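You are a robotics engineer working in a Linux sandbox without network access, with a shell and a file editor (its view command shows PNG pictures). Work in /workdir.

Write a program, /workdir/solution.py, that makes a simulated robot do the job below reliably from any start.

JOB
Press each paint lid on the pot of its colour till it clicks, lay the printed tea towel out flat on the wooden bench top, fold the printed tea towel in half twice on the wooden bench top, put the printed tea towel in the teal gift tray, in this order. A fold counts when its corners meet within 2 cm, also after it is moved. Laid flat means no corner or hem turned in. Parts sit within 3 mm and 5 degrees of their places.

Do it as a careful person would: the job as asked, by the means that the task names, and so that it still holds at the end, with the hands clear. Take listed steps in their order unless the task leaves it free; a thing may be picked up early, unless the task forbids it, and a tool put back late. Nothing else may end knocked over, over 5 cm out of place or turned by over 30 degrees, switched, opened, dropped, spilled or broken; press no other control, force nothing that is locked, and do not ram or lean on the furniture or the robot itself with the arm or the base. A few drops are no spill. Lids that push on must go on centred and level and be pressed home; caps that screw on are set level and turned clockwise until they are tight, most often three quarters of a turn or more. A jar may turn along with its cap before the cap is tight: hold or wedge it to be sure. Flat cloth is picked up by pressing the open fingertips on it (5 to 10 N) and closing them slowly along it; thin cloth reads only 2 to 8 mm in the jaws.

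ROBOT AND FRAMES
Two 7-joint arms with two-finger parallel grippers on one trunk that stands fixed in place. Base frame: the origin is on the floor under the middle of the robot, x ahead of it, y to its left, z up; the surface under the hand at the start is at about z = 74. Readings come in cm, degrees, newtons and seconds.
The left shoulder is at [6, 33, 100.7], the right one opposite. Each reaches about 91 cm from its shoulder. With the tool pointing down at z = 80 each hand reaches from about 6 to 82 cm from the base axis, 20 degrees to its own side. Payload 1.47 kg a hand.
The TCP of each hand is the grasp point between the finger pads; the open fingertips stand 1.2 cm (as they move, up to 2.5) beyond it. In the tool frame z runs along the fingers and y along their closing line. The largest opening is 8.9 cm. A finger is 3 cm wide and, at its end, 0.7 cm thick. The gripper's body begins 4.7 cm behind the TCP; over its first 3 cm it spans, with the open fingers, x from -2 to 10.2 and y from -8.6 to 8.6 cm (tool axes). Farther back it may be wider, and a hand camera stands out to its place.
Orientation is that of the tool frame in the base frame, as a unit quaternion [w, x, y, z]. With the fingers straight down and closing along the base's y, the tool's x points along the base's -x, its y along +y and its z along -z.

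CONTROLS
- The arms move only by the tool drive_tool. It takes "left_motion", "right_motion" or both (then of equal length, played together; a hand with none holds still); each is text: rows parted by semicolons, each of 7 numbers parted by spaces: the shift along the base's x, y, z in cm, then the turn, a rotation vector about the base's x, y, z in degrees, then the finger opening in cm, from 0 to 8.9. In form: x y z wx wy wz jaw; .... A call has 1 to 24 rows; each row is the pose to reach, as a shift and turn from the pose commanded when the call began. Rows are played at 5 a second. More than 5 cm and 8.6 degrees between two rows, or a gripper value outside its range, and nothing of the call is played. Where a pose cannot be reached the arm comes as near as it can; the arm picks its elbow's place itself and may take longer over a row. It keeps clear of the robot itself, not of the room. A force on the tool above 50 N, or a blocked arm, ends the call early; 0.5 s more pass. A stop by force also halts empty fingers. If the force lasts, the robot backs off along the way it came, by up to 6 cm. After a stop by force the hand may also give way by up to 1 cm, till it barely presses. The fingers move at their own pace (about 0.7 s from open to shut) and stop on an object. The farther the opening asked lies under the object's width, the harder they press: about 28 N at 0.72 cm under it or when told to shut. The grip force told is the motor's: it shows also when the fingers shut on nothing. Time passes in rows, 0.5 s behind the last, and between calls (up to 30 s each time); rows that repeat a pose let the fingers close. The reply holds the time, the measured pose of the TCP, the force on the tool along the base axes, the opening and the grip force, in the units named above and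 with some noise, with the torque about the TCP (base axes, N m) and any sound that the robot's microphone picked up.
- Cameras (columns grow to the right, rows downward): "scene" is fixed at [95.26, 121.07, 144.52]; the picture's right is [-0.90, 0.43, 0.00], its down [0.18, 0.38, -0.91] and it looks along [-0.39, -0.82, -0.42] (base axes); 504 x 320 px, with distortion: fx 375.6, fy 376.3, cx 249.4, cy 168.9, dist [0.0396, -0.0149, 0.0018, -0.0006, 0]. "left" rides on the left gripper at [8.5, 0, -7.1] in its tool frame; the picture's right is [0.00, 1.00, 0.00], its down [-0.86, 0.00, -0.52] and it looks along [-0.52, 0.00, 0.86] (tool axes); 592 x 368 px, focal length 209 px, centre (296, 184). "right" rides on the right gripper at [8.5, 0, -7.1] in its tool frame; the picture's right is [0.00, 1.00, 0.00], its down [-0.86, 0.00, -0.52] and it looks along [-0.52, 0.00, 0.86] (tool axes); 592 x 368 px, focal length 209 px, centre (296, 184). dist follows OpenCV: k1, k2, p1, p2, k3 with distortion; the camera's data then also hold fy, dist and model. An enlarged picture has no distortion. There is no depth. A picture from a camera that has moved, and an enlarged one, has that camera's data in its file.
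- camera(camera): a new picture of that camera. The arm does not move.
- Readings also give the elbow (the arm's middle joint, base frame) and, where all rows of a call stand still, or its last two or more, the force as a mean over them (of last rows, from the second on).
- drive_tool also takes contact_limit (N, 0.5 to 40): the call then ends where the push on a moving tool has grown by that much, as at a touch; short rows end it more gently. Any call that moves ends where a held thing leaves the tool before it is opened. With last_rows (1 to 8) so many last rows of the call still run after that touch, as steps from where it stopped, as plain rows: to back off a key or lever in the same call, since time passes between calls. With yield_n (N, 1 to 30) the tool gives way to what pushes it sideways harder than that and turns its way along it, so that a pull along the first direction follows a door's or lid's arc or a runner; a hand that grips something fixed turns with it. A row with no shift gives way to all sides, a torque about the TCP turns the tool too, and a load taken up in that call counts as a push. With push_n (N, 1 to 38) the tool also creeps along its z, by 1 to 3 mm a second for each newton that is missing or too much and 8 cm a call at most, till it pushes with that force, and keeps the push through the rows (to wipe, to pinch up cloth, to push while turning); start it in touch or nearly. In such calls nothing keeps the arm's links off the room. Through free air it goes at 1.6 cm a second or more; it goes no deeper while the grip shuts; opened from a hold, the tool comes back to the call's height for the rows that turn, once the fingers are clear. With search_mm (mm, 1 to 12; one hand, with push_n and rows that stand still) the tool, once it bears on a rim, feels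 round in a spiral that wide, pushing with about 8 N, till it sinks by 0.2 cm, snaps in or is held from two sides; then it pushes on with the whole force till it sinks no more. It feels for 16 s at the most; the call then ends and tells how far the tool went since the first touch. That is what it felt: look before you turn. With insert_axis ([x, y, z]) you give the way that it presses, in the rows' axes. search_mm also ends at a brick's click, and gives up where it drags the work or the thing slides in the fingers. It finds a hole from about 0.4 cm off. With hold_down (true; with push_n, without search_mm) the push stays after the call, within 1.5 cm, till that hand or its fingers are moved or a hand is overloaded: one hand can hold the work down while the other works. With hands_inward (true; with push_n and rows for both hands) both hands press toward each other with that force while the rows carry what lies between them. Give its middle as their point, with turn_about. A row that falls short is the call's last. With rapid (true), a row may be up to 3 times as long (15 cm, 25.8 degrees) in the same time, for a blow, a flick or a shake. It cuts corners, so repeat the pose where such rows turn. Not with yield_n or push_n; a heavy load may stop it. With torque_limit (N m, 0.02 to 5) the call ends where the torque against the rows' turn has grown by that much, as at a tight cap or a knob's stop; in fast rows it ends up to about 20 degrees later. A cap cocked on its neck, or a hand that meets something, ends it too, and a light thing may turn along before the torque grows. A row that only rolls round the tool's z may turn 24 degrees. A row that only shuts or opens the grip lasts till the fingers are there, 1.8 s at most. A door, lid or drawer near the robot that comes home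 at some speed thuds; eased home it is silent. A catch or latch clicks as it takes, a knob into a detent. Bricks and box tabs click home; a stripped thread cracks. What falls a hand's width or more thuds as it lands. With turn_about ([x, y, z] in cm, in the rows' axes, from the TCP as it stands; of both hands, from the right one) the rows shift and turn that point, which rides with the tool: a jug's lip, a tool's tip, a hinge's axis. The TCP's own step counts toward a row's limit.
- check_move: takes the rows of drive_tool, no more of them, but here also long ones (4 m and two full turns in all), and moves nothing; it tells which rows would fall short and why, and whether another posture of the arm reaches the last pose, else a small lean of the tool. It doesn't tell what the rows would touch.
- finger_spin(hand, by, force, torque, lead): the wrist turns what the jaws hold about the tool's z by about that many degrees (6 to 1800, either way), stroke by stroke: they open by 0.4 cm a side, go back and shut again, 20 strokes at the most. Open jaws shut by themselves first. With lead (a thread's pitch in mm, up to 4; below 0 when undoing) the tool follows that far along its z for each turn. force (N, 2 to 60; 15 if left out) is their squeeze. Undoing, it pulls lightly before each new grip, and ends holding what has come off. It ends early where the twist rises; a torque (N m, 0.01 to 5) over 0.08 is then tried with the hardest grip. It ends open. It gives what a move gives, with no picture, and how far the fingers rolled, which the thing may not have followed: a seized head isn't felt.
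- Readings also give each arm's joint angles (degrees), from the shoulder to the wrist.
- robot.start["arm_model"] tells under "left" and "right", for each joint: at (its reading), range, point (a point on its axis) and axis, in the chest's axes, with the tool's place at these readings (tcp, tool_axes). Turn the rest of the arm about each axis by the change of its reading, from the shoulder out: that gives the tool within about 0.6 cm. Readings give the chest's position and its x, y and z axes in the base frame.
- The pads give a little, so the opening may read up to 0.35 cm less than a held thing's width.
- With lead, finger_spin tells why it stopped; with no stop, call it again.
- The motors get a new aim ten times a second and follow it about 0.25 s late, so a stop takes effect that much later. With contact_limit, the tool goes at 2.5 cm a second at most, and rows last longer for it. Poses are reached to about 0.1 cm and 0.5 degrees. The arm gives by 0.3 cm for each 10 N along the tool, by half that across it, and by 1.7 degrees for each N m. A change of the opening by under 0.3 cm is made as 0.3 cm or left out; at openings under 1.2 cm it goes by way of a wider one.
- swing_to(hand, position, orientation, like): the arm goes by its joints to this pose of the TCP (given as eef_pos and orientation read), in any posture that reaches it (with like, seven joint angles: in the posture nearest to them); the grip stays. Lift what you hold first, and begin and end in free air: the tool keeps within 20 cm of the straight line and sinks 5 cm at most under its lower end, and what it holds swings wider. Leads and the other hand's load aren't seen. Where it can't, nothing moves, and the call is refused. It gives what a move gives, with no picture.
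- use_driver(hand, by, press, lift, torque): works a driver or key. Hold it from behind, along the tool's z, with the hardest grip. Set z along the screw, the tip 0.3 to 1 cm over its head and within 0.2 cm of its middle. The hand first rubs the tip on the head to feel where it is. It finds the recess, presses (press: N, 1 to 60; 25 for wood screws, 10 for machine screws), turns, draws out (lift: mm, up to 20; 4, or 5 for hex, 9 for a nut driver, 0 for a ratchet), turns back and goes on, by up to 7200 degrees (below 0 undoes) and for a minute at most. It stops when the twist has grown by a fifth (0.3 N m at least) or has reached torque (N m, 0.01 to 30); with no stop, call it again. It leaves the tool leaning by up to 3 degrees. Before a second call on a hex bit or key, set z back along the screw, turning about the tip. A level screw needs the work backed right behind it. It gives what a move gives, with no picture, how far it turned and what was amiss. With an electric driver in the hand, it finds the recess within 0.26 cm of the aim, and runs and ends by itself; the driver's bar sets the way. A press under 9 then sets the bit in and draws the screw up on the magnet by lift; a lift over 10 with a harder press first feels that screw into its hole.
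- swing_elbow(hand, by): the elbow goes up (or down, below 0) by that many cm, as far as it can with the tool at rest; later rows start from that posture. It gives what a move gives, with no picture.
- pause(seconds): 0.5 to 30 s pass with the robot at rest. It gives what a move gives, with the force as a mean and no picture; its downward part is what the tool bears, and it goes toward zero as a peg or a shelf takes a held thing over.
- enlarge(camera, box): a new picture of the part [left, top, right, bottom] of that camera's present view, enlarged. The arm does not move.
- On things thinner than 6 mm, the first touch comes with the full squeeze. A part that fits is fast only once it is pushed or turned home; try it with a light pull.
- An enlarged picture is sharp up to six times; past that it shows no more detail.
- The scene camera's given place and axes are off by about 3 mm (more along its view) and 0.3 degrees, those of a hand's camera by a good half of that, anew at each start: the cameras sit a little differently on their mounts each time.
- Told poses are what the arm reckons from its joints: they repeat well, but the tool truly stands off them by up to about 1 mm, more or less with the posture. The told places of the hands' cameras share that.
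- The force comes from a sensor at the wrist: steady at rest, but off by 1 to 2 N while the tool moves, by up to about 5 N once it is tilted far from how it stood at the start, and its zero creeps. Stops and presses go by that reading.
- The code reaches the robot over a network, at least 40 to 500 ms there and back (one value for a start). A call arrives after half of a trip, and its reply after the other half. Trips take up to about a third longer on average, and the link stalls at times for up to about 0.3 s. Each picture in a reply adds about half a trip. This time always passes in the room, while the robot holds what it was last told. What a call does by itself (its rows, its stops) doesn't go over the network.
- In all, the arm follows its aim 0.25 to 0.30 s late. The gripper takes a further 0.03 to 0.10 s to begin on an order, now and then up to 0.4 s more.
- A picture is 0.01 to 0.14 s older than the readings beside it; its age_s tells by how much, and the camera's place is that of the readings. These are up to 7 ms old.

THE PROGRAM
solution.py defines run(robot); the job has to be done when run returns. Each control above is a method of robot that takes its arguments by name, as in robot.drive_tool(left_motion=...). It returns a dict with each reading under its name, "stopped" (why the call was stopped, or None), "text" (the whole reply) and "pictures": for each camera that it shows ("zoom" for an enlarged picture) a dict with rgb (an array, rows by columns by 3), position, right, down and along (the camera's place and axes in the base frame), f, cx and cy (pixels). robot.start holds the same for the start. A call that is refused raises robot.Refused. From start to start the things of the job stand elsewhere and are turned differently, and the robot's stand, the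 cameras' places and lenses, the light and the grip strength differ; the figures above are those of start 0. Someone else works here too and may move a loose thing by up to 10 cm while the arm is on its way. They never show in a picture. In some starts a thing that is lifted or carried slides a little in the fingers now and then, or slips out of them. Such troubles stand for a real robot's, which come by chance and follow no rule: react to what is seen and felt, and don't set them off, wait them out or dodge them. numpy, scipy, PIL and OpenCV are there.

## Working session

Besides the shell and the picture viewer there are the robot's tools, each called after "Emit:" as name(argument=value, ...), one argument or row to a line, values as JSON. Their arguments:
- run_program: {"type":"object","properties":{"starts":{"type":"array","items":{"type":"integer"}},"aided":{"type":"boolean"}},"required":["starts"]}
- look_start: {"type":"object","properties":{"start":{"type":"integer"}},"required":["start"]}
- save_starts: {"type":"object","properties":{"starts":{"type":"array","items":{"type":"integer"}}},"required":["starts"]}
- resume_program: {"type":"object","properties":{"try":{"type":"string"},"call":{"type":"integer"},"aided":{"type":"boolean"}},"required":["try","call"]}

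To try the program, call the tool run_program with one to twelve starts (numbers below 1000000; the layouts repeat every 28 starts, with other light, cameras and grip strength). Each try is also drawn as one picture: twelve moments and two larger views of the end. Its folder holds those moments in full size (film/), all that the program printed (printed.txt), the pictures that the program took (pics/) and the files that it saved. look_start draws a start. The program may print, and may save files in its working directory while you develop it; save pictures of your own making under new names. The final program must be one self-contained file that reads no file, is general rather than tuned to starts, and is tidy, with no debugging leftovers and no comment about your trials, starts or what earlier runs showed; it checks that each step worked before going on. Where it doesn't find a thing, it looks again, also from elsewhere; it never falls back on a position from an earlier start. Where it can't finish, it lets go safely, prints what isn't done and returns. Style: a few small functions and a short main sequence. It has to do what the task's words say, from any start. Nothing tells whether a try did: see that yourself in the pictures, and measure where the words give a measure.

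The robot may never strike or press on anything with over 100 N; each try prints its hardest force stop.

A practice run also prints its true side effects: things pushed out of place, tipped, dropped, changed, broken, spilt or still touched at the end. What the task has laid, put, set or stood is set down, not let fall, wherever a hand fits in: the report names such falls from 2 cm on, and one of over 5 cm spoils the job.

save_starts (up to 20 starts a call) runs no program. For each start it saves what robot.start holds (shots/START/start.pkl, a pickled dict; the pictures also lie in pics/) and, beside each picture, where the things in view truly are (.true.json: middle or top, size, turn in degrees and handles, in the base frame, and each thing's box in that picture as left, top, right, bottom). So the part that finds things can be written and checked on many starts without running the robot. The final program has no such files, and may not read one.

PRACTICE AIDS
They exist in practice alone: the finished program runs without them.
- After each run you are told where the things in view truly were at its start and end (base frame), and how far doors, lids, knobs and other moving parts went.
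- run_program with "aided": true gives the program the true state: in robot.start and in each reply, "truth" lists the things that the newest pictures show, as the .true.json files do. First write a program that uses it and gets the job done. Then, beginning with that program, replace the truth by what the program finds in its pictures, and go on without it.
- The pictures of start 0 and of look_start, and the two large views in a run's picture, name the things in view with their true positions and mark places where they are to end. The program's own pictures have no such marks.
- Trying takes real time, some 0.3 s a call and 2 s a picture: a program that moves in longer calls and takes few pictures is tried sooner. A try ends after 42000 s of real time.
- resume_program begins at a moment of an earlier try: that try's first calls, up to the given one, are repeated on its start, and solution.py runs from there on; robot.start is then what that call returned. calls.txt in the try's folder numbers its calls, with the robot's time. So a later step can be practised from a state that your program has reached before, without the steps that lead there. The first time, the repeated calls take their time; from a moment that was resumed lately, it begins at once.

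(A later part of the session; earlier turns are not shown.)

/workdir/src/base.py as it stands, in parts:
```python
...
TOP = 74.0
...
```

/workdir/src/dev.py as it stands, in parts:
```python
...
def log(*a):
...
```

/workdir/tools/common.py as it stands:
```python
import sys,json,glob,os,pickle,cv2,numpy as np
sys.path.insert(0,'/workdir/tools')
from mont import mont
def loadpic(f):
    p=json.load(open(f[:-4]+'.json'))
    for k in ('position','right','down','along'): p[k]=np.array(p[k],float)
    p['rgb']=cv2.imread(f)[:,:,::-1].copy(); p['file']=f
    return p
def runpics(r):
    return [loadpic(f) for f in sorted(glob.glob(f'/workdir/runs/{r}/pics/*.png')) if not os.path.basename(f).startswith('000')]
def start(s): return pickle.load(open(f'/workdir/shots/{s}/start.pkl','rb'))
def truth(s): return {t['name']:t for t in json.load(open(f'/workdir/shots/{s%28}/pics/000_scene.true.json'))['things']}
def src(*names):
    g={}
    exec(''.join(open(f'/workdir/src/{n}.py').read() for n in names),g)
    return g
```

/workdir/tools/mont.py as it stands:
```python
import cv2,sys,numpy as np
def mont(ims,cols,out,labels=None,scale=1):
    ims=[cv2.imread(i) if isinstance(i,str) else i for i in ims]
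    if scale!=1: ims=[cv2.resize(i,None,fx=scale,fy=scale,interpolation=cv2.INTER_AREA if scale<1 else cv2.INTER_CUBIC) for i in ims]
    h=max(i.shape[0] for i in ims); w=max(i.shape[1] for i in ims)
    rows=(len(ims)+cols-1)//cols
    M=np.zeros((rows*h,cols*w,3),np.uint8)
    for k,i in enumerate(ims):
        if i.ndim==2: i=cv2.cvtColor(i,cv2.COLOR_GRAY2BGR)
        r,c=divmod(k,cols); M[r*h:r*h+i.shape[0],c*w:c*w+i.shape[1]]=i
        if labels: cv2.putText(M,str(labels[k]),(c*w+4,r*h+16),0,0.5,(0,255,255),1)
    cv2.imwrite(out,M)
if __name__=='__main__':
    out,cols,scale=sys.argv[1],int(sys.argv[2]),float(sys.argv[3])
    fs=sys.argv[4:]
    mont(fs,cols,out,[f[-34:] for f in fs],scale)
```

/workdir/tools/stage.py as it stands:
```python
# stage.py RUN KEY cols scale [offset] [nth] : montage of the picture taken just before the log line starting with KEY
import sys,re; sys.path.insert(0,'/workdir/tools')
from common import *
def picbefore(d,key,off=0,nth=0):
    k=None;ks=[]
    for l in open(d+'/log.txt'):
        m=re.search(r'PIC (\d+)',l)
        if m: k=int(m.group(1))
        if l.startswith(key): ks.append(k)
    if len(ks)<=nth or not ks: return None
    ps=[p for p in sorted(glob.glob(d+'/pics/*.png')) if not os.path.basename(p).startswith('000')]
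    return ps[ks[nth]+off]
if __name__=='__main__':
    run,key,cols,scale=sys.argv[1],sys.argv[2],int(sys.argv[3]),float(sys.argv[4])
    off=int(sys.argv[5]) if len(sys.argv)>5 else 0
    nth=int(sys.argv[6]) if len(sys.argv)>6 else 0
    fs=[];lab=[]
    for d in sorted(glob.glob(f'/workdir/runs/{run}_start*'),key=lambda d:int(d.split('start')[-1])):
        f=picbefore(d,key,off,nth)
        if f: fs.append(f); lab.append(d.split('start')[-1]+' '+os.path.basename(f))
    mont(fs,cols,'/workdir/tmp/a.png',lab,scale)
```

```bash
cd /workdir; cat runs/009_*/log.txt
```

```text
30 20 355 0 0 [(-8, 0.1, 0.1), (-13, 0.2, 0.1), (-18, 0.2, 0.1), (-23, 0.0, 0.1), (-28, 3.8, 2.5), ['left hand out of reach, approached as far as the arm can: row 1 (row 1: the arm is stretched; short by 1.3 cm and 0.0 degrees)']] [24.3, 9.6, 102.41] [-0.19, -46.6, 126.51]
30 20 355 0 0 [(-8, 0.2, 0.1), (-3, 0.1, 0.1), (2, 0.0, 0.1), (7, 0.1, 0.1), (12, 0.1, 0.1), (17, 0.1, 0.1), (22, 0.1, 0.0), (27, 0.1, 0.0)] [15.0, 29.6, 128.9] [10.7, -9.2, 117.89]
30 20 355 20 0 [(-8, 0.1, 0.1), (-13, 0.1, 0.1), (-18, 0.1, 0.1), (-23, 0.0, 0.1), (-28, 3.4, 2.6), ['left hand out of reach, approached as far as the arm can: row 1 (row 1: the arm is stretched; short by 1.0 cm and 0.0 degrees)']] [23.81, 9.4, 103.62] [0.2, -62.21, 101.6]
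30 20 355 20 0 [(-8, 0.1, 0.1), (-3, 0.1, 0.1), (2, 0.1, 0.1), (7, 0.1, 0.1), (12, 0.1, 1.7), ['right hand out of reach, approached as far as the arm can: row 2 (row 2: joint 1 at its end (1 is at the shoulder); short by 1.7 cm and 0.0 degrees)']] [16.6, 25.98, 127.61] [33.19, -30.01, 112.39]
30 20 355 20 -12 [(-8, 0.0, 0.1), (-13, 0.0, 0.1), (-18, 0.1, 0.1), (-23, 3.7, 2.5), ['left hand out of reach, approached as far as the arm can: row 1 (row 1: the arm is stretched; short by 1.2 cm and 0.0 degrees)']] [26.49, 11.51, 103.49] [11.01, -61.91, 105.71]
30 20 355 20 -12 [(-8, 0.2, 0.1), (-3, 0.1, 0.1), (2, 0.1, 0.1), (7, 0.1, 0.2), (12, 0.0, 1.7), ['right hand out of reach, approached as far as the arm can: row 2 (row 2: joint 1 at its end (1 is at the shoulder); short by 1.8 cm and 0.0 degrees)']] [20.29, 25.71, 125.71] [32.9, -30.0, 113.1]
30 20 180 42 0 [(-8, 0.0, 0.1), (-13, 0.1, 0.1), (-18, 0.1, 0.2), (-23, 2.6, 5.1), ['right hand out of reach, approached as far as the arm can: row 1 (row 1: joint 4 at its end (1 is at the shoulder); short by 2.7 cm and 0.0 degrees)']] [22.89, 11.89, 113.09] [-3.4, -39.99, 128.1]
30 20 180 42 0 [(-8, 0.1, 0.1), (-3, 0.0, 0.1), (2, 0.0, 0.0), (7, 0.1, 0.1), (12, 0.2, 0.2), (17, 0.1, 0.1), (22, 0.1, 0.1), (27, 2.6, 3.8), ['right hand out of reach, approached as far as the arm can: row 1 (row 1: the arm would meet the other arm; short by 1.3 cm and 0.0 degrees)']] [15.0, 28.41, 128.69] [14.59, -13.1, 121.1]
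30 13.5 355 0 0 [(-8, 0.1, 0.1), (-13, 0.1, 0.1), (-18, 0.0, 0.0), (-23, 0.0, 0.0), (-28, 0.1, 0.1), (-33, 4.1, 2.5), ['left hand out of reach, approached as far as the arm can: row 1 (row 1: the arm is stretched; short by 1.6 cm and 0.0 degrees)']] [21.32, 7.59, 103.6] [-4.0, -46.01, 125.5]
30 13.5 355 0 0 [(-8, 0.0, 0.1), (-3, 0.1, 0.1), (2, 0.1, 0.1), (7, 0.1, 0.1), (12, 0.0, 0.1), (17, 0.1, 0.0), (22, 0.0, 0.2), (27, 0.1, 0.2)] [12.98, 49.6, 124.4] [11.7, -9.7, 118.31]
30 13.5 355 20 0 [(-8, 0.1, 0.1), (-13, 0.1, 0.0), (-18, 0.1, 0.1), (-23, 0.2, 0.1), (-28, 0.2, 2.6), ['right hand out of reach, approached as far as the arm can: row 2 (row 2: joint 4 at its end (1 is at the shoulder); short by 2.6 cm and 0.0 degrees)']] [24.08, 10.01, 106.21] [-0.1, -62.1, 102.31]
30 13.5 355 20 0 [(-8, 0.1, 0.0), (-3, 0.1, 0.1), (2, 0.1, 0.1), (7, 0.1, 0.1), (12, 0.0, 1.7), ['right hand out of reach, approached as far as the arm can: row 2 (row 2: joint 1 at its end (1 is at the shoulder); short by 1.8 cm and 0.0 degrees)']] [20.5, 42.12, 125.1] [33.0, -29.81, 112.9]
30 13.5 355 20 -12 [(-8, 0.1, 0.1), (-13, 0.1, 0.1), (-18, 0.1, 0.0), (-23, 0.1, 0.0), (-28, 3.3, 2.6), ['left hand out of reach, approached as far as the arm can: row 1 (row 1: the arm is stretched; short by 0.8 cm and 0.0 degrees)']] [23.99, 9.5, 103.51] [0.21, -62.21, 101.59]
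30 13.5 355 20 -12 [(-8, 0.2, 0.2), (-3, 0.1, 0.1), (2, 0.1, 0.1), (7, 0.1, 0.1), (12, 0.1, 1.7), ['right hand out of reach, approached as far as the arm can: row 2 (row 2: joint 1 at its end (1 is at the shoulder); short by 1.7 cm and 0.0 degrees)']] [23.61, 41.48, 123.1] [32.99, -29.91, 112.79]
30 13.5 180 42 0 [(-8, 0.0, 0.1), (-13, 0.0, 0.2), (-18, 0.0, 0.2), (-23, 2.5, 5.0), ['right hand out of reach, approached as far as the arm can: row 1 (row 1: joint 4 at its end (1 is at the shoulder); short by 2.6 cm and 0.0 degrees)']] [28.7, 18.9, 113.79] [-4.5, -38.79, 128.01]
30 13.5 180 42 0 [(-8, 0.1, 0.1), (-3, 0.1, 0.0), (2, 0.0, 0.0), (7, 0.1, 0.0), (12, 0.1, 0.0), (17, 0.0, 0.0), (22, 0.1, 0.0), (27, 2.6, 4.7), ['right hand out of reach, approached as far as the arm can: row 1 (row 1: the arm would meet the other arm; short by 2.2 cm and 0.0 degrees)']] [11.69, 38.3, 129.39] [15.58, -13.9, 121.5]
38 20 355 0 0 [(-8, 0.0, 0.1), (-13, 0.1, 0.1), (-18, 1.0, 0.0), (-23, 6.0, 2.5), ['left hand out of reach, approached as far as the arm can: row 1 (row 1: the arm is stretched; short by 2.9 cm and 0.0 degrees)']] [27.2, 12.3, 103.51] [6.58, -33.29, 130.52]
38 20 355 0 0 [(-8, 0.1, 0.1), (-3, 0.1, 0.1), (2, 0.1, 0.2), (7, 0.0, 0.0), (12, 0.1, 0.1), (17, 0.1, 0.1), (22, 0.1, 0.0), (27, 0.1, 0.1)] [20.39, 24.41, 125.3] [19.7, -10.7, 114.79]
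38 20 355 20 0 [(-8, 0.1, 0.1), (-13, 0.1, 0.1), (-18, 0.9, 0.1), (-23, 5.8, 2.4), ['left hand out of reach, approached as far as the arm can: row 1 (row 1: the arm is stretched; short by 2.9 cm and 0.0 degrees)']] [27.2, 12.29, 103.49] [1.7, -32.79, 130.21]
38 20 355 20 0 [(-8, 0.1, 0.1), (-3, 0.1, 0.1), (2, 0.1, 0.1), (7, 0.1, 0.1), (12, 0.1, 0.0), (17, 0.1, 0.0), (22, 0.1, 0.1), (27, 0.1, 0.0)] [20.5, 24.6, 125.3] [21.6, -13.1, 116.4]
38 20 355 20 -12 [(-8, 0.1, 0.1), (-13, 2.7, 0.1), ['left hand out of reach, approached as far as the arm can: row 2 (row 2: the arm is stretched; short by 2.7 cm and 0.0 degrees)']] [29.5, 14.99, 104.2] [4.49, -30.8, 130.31]
38 20 355 20 -12 [(-8, 0.1, 0.1), (-3, 0.1, 0.1), (2, 0.1, 0.1), (7, 0.1, 0.1), (12, 0.1, 0.0), (17, 0.1, 0.0), (22, 0.1, 0.1), (27, 0.1, 0.1)] [24.4, 24.99, 122.71] [21.9, -13.3, 116.29]
38 20 180 42 0 [(-8, 0.1, 0.0), (-13, 0.1, 0.2), (-18, 0.9, 0.0), (-23, 5.7, 2.5), ['left hand out of reach, approached as far as the arm can: row 1 (row 1: the arm is stretched; short by 2.8 cm and 0.0 degrees)']] [26.99, 12.1, 103.89] [3.49, -36.6, 130.09]
38 20 180 42 0 [(-8, 0.0, 0.1), (-3, 0.1, 0.1), (2, 0.1, 0.1), (7, 0.1, 0.1), (12, 0.1, 0.1), (17, 0.1, 0.1), (22, 0.1, 0.1), (27, 0.0, 0.1)] [20.79, 27.52, 125.89] [15.5, -10.51, 117.81]
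38 13.5 355 0 0 [(-8, 0.1, 0.1), (-13, 0.1, 0.1), (-18, 0.0, 0.1), (-23, 0.1, 0.1), (-28, 5.0, 2.5), ['left hand out of reach, approached as far as the arm can: row 1 (row 1: the arm is stretched; short by 2.4 cm and 0.0 degrees)']] [24.8, 10.39, 105.29] [9.2, -49.61, 125.2]
38 13.5 355 0 0 [(-8, 0.1, 0.1), (-3, 0.1, 0.1), (2, 0.1, 0.1), (7, 0.1, 0.1), (12, 0.2, 0.2), (17, 2.5, 4.7), ['right hand out of reach, approached as far as the arm can: row 1 (row 1: joint 1 at its end (1 is at the shoulder); short by 2.2 cm and 0.0 degrees)']] [21.61, 36.7, 125.81] [34.81, -30.21, 107.62]
38 13.5 355 20 0 [(-8, 0.1, 0.1), (-13, 0.1, 0.1), (-18, 0.1, 0.1), (-23, 0.2, 0.0), (-28, 4.6, 2.5), ['left hand out of reach, approached as far as the arm can: row 1 (row 1: the arm is stretched; short by 2.3 cm and 0.0 degrees)']] [24.4, 9.69, 102.8] [7.81, -62.58, 103.8]
38 13.5 355 20 0 [(-8, 0.2, 0.1), (-3, 0.1, 0.2), (2, 0.1, 0.0), (7, 0.1, 0.0), (12, 0.1, 0.0), (17, 2.5, 5.1), ['right hand out of reach, approached as far as the arm can: row 1 (row 1: joint 1 at its end (1 is at the shoulder); short by 2.5 cm and 0.0 degrees)']] [21.39, 36.39, 125.88] [34.6, -30.09, 108.3]
38 13.5 355 20 -12 [(-8, 0.2, 0.0), (-13, 0.1, 0.0), (-18, 0.2, 0.1), (-23, 5.1, 2.5), ['left hand out of reach, approached as far as the arm can: row 1 (row 1: the arm is stretched; short by 2.5 cm and 0.0 degrees)']] [27.12, 12.2, 103.11] [15.3, -60.89, 105.5]
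38 13.5 355 20 -12 [(-8, 0.2, 0.1), (-3, 0.1, 0.1), (2, 0.1, 0.1), (7, 0.1, 0.1), (12, 0.1, 0.1), (17, 2.4, 5.0), ['right hand out of reach, approached as far as the arm can: row 1 (row 1: joint 1 at its end (1 is at the shoulder); short by 2.5 cm and 0.0 degrees)']] [18.89, 20.19, 124.31] [34.8, -30.11, 107.61]
38 13.5 180 42 0 [(-8, 0.1, 0.1), (-13, 0.1, 0.1), (-18, 0.1, 0.1), (-23, 0.1, 0.1), (-28, 5.0, 2.6), ['left hand out of reach, approached as far as the arm can: row 1 (row 1: the arm is stretched; short by 2.4 cm and 0.0 degrees)']] [24.48, 9.91, 103.6] [0.2, -61.1, 108.6]
38 13.5 180 42 0 [(-8, 0.1, 0.0), (-3, 0.1, 0.1), (2, 0.2, 0.1), (7, 0.2, 0.1), (12, 0.1, 2.6), ['right hand out of reach, approached as far as the arm can: row 2 (row 2: joint 1 at its end (1 is at the shoulder); short by 2.7 cm and 0.0 degrees)']] [15.82, 21.6, 126.4] [35.5, -30.18, 103.89]
```

```bash
cd /workdir
cat > tmp/t4.py <<'E'
import sys; sys.path.insert(0,'tools')
from common import *
from stage import picbefore
g=src('base','geom'); globals().update(g)
ims=[]
for d in sorted(glob.glob('runs/006_start*'))[:12]:
  for key in ['KITE']:
    f=picbefore(d,key)
    if not f: continue
    p=loadpic(f); rgb=cv2.GaussianBlur(np.float32(p['rgb']),(0,0),1)+5
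    warm=np.log(rgb[...,0]/rgb[...,2]); lb=np.log(rgb[...,2])
    H,_,_=np.histogram2d(lb.ravel(),warm.ravel(),bins=(184,184),range=((3.2,5.7),(-0.3,0.8)))
    H=cv2.resize(np.uint8(np.clip(np.log(H+1)*45,0,255))[::-1],(368,368),interpolation=0)
    for w in (0,0.2,0.4,0.6): H[:,int((w+.3)/1.1*368)]=80
    for w in (4,4.5,5,5.5): H[368-int((w-3.2)/2.5*368)]=80
    ims.append(np.hstack([p['rgb'][...,::-1],cv2.cvtColor(H,8)]))
mont(ims,2,'tmp/a.png',None,0.75)
E
python3 tmp/t4.py
```

```text
(no output)
```

View /workdir/tmp/a.png

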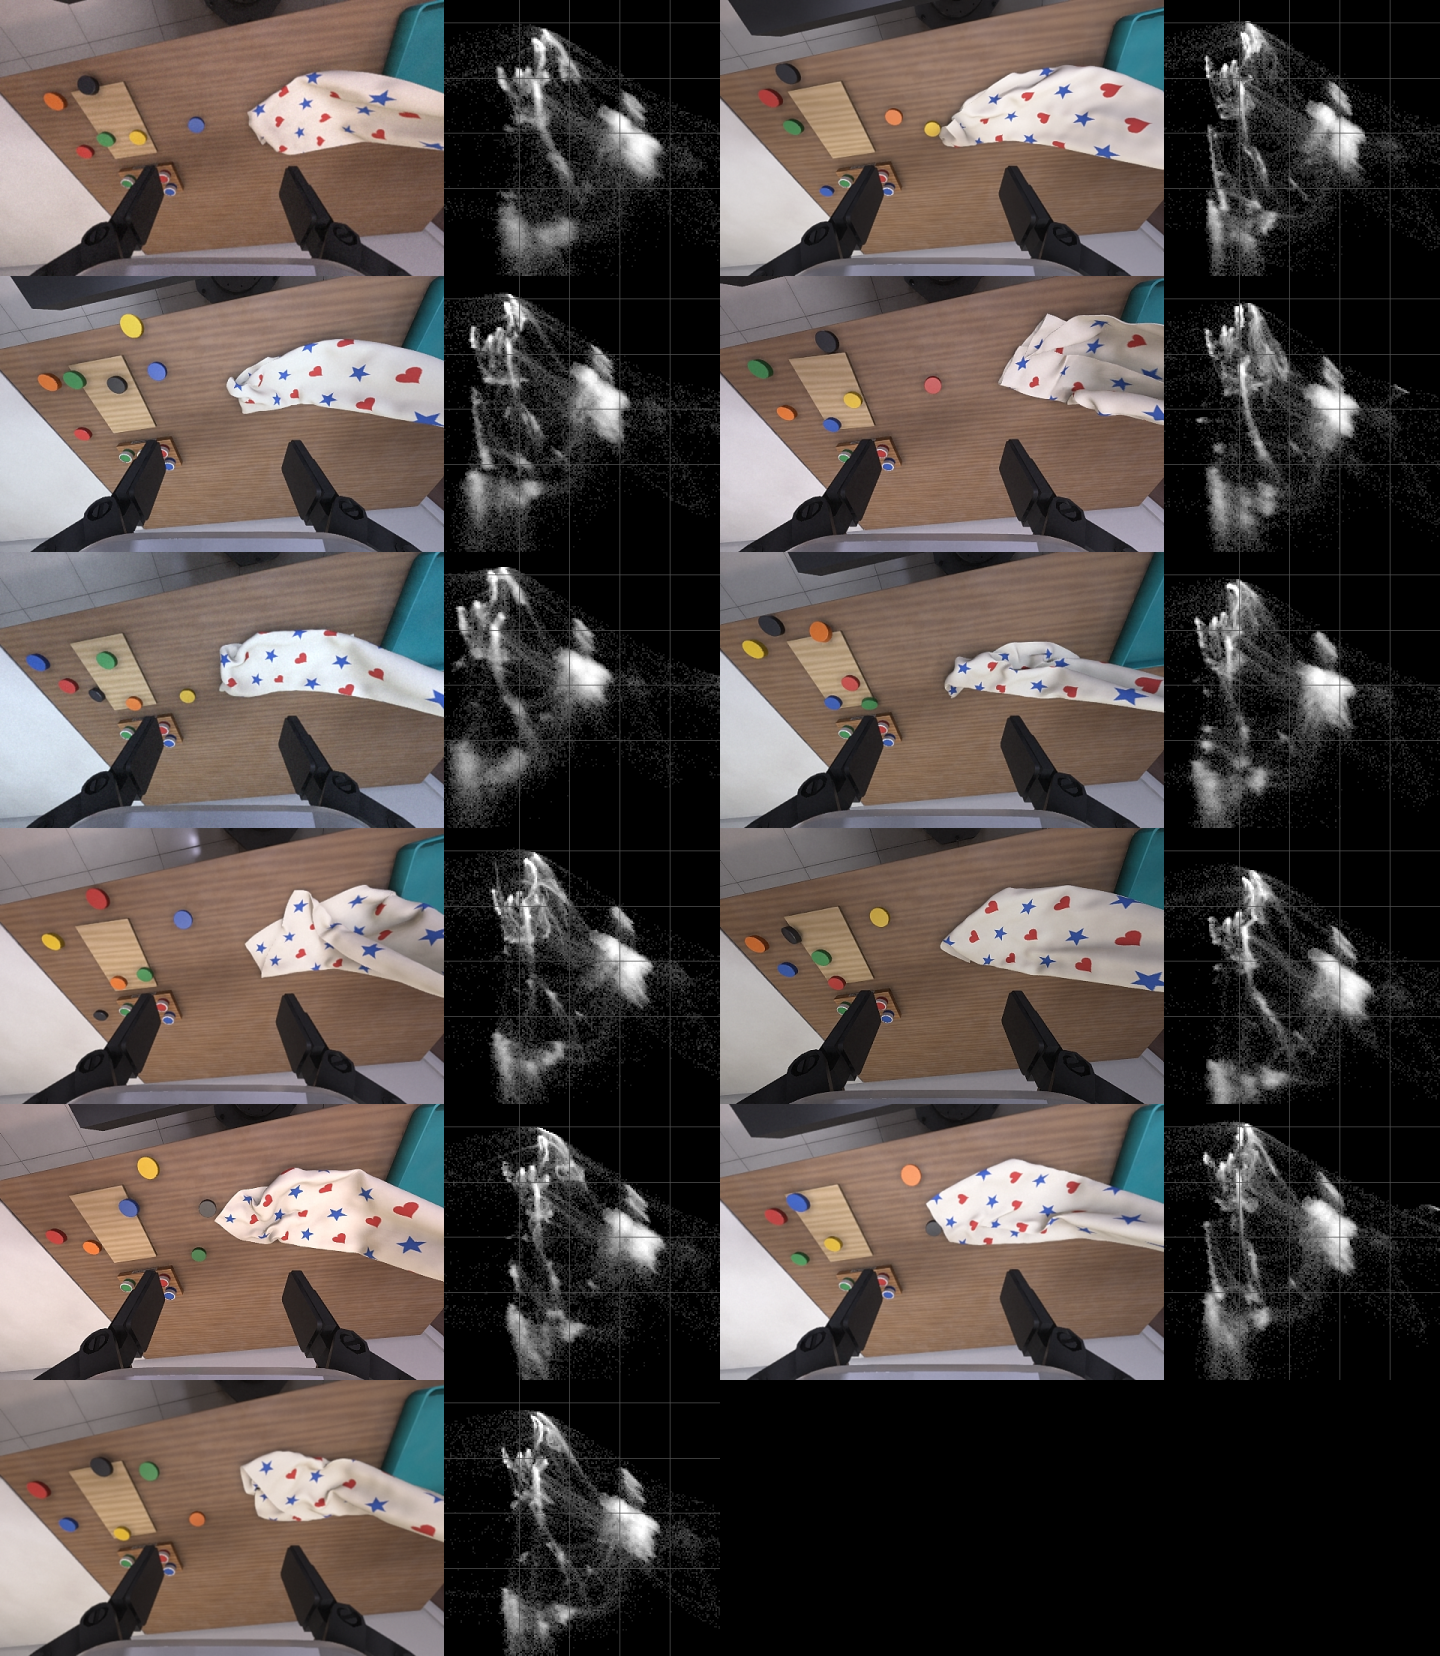

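```bash
cd /workdir && cat > src/clothsee.py <<'E'


LONG, SHORT = 48.0, 35.0
BENCH_AREA = (10, -70), (105, 75)


def largest(mask, weight=None):
    """The connected part of the mask that holds the most weight."""
    parts, count = ndi.label(mask)
    totals = ndi.sum(mask if weight is None else weight, parts, range(1, count + 1))
    return parts == 1 + np.argmax(totals) if count and max(totals) > 0 else mask & False


class Scene(Plan):
    """Wood, tray and towel as one picture shows them on the level z."""

    def __init__(self, pic, z=TOP + 0.2, area=BENCH_AREA, cell=0.2, near_edge=0.0):
        super().__init__(pic, z, *area, cell)
        r, g, b = np.moveaxis(np.log(cv2.GaussianBlur(self.rgb, (0, 0), 0.8) + 5), -1, 0)
        self.clear = self.seen & (np.maximum(r, b) > 4.3)
        self.wood = self.clear & (r - b > 0.24) & (r - g < 0.45)
        self.teal = self.seen & (g - r > 0.35) & (b - g < 0.3)
        stars = self.clear & (b - g > 0.3) & (b - r > 0.4) & (g - r < 1.3 * (b - g))
        self.marks = stars | self.clear & (r - g > 0.5)
        warmth, blue = (np.median(v[self.wood]) if self.wood.any() else 0 for v in (r - b, b))
        pale = self.clear & (r - b < warmth - 0.12) & ((warmth - r + b).clip(max=0.4) + b - blue > 0.8) & (g - r < 0.2)
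        cloth = ndi.binary_closing((pale | self.marks) & (self.xy[..., 0] > near_edge), iterations=2)
        self.cloth = ndi.binary_fill_holes(largest(ndi.binary_opening(cloth, iterations=2), self.marks))
E
cat > tmp/t5.py <<'E'
import sys,time; sys.path.insert(0,'tools')
from common import *
from stage import picbefore
g=src('base','geom','clothsee'); globals().update(g)
def show(s):
    im=np.uint8(s.rgb[...,::-1]).copy()
    for m,c in ((s.cloth,(0,255,0)),(largest(s.teal),(255,0,255))):
        cv2.drawContours(im,cv2.findContours(np.uint8(m),0,1)[0],-1,c,1)
    return np.ascontiguousarray(im[::-1,::-1])
if __name__=='__main__':
  ims=[]
  for i,d in enumerate(sorted(glob.glob('runs/006_start*'))[:12]):
    for key,off in [[('TAKE',-2)],[('length',0)],[('FOLD1',0)]][i%3]:
      f=picbefore(d,key,off)
      if not f: continue
      t=time.time();s=Scene(loadpic(f),near_edge=truth(int(d.split('start')[1]))['wooden bench top']['top'][0]-40);print(time.time()-t)
      ims.append(show(s))
  mont(ims,3,'tmp/a.png',None,0.75)
E
python3 tmp/t5.py | tail -1
```

```text
0.07862329483032227
```

View /workdir/tmp/a.png

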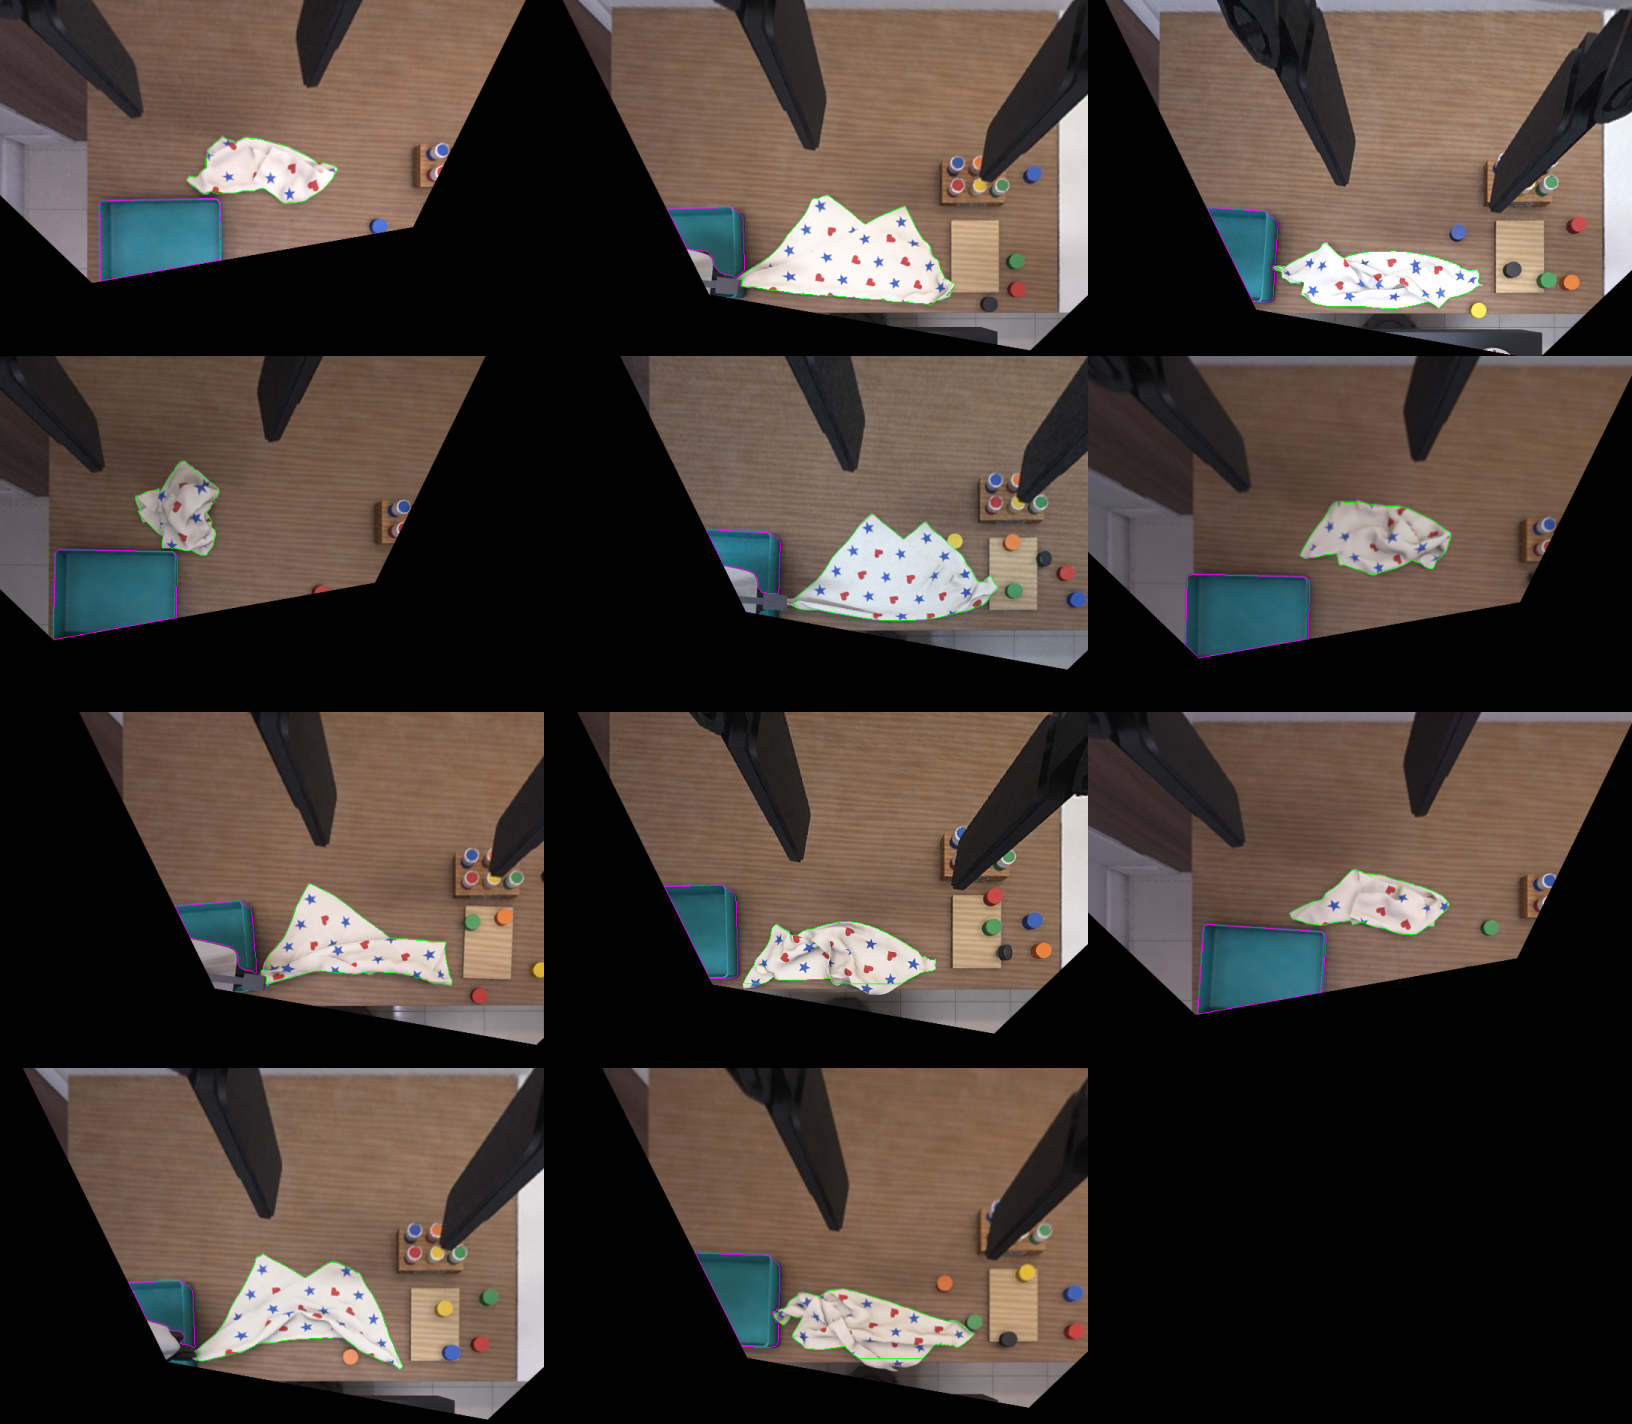

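```bash
cd /workdir && python3 tools/mont.py tmp/a.png 3 1 shots/{18,7,2,15,25,0}/pics/000_scene.png
```

```text
(no output)
```

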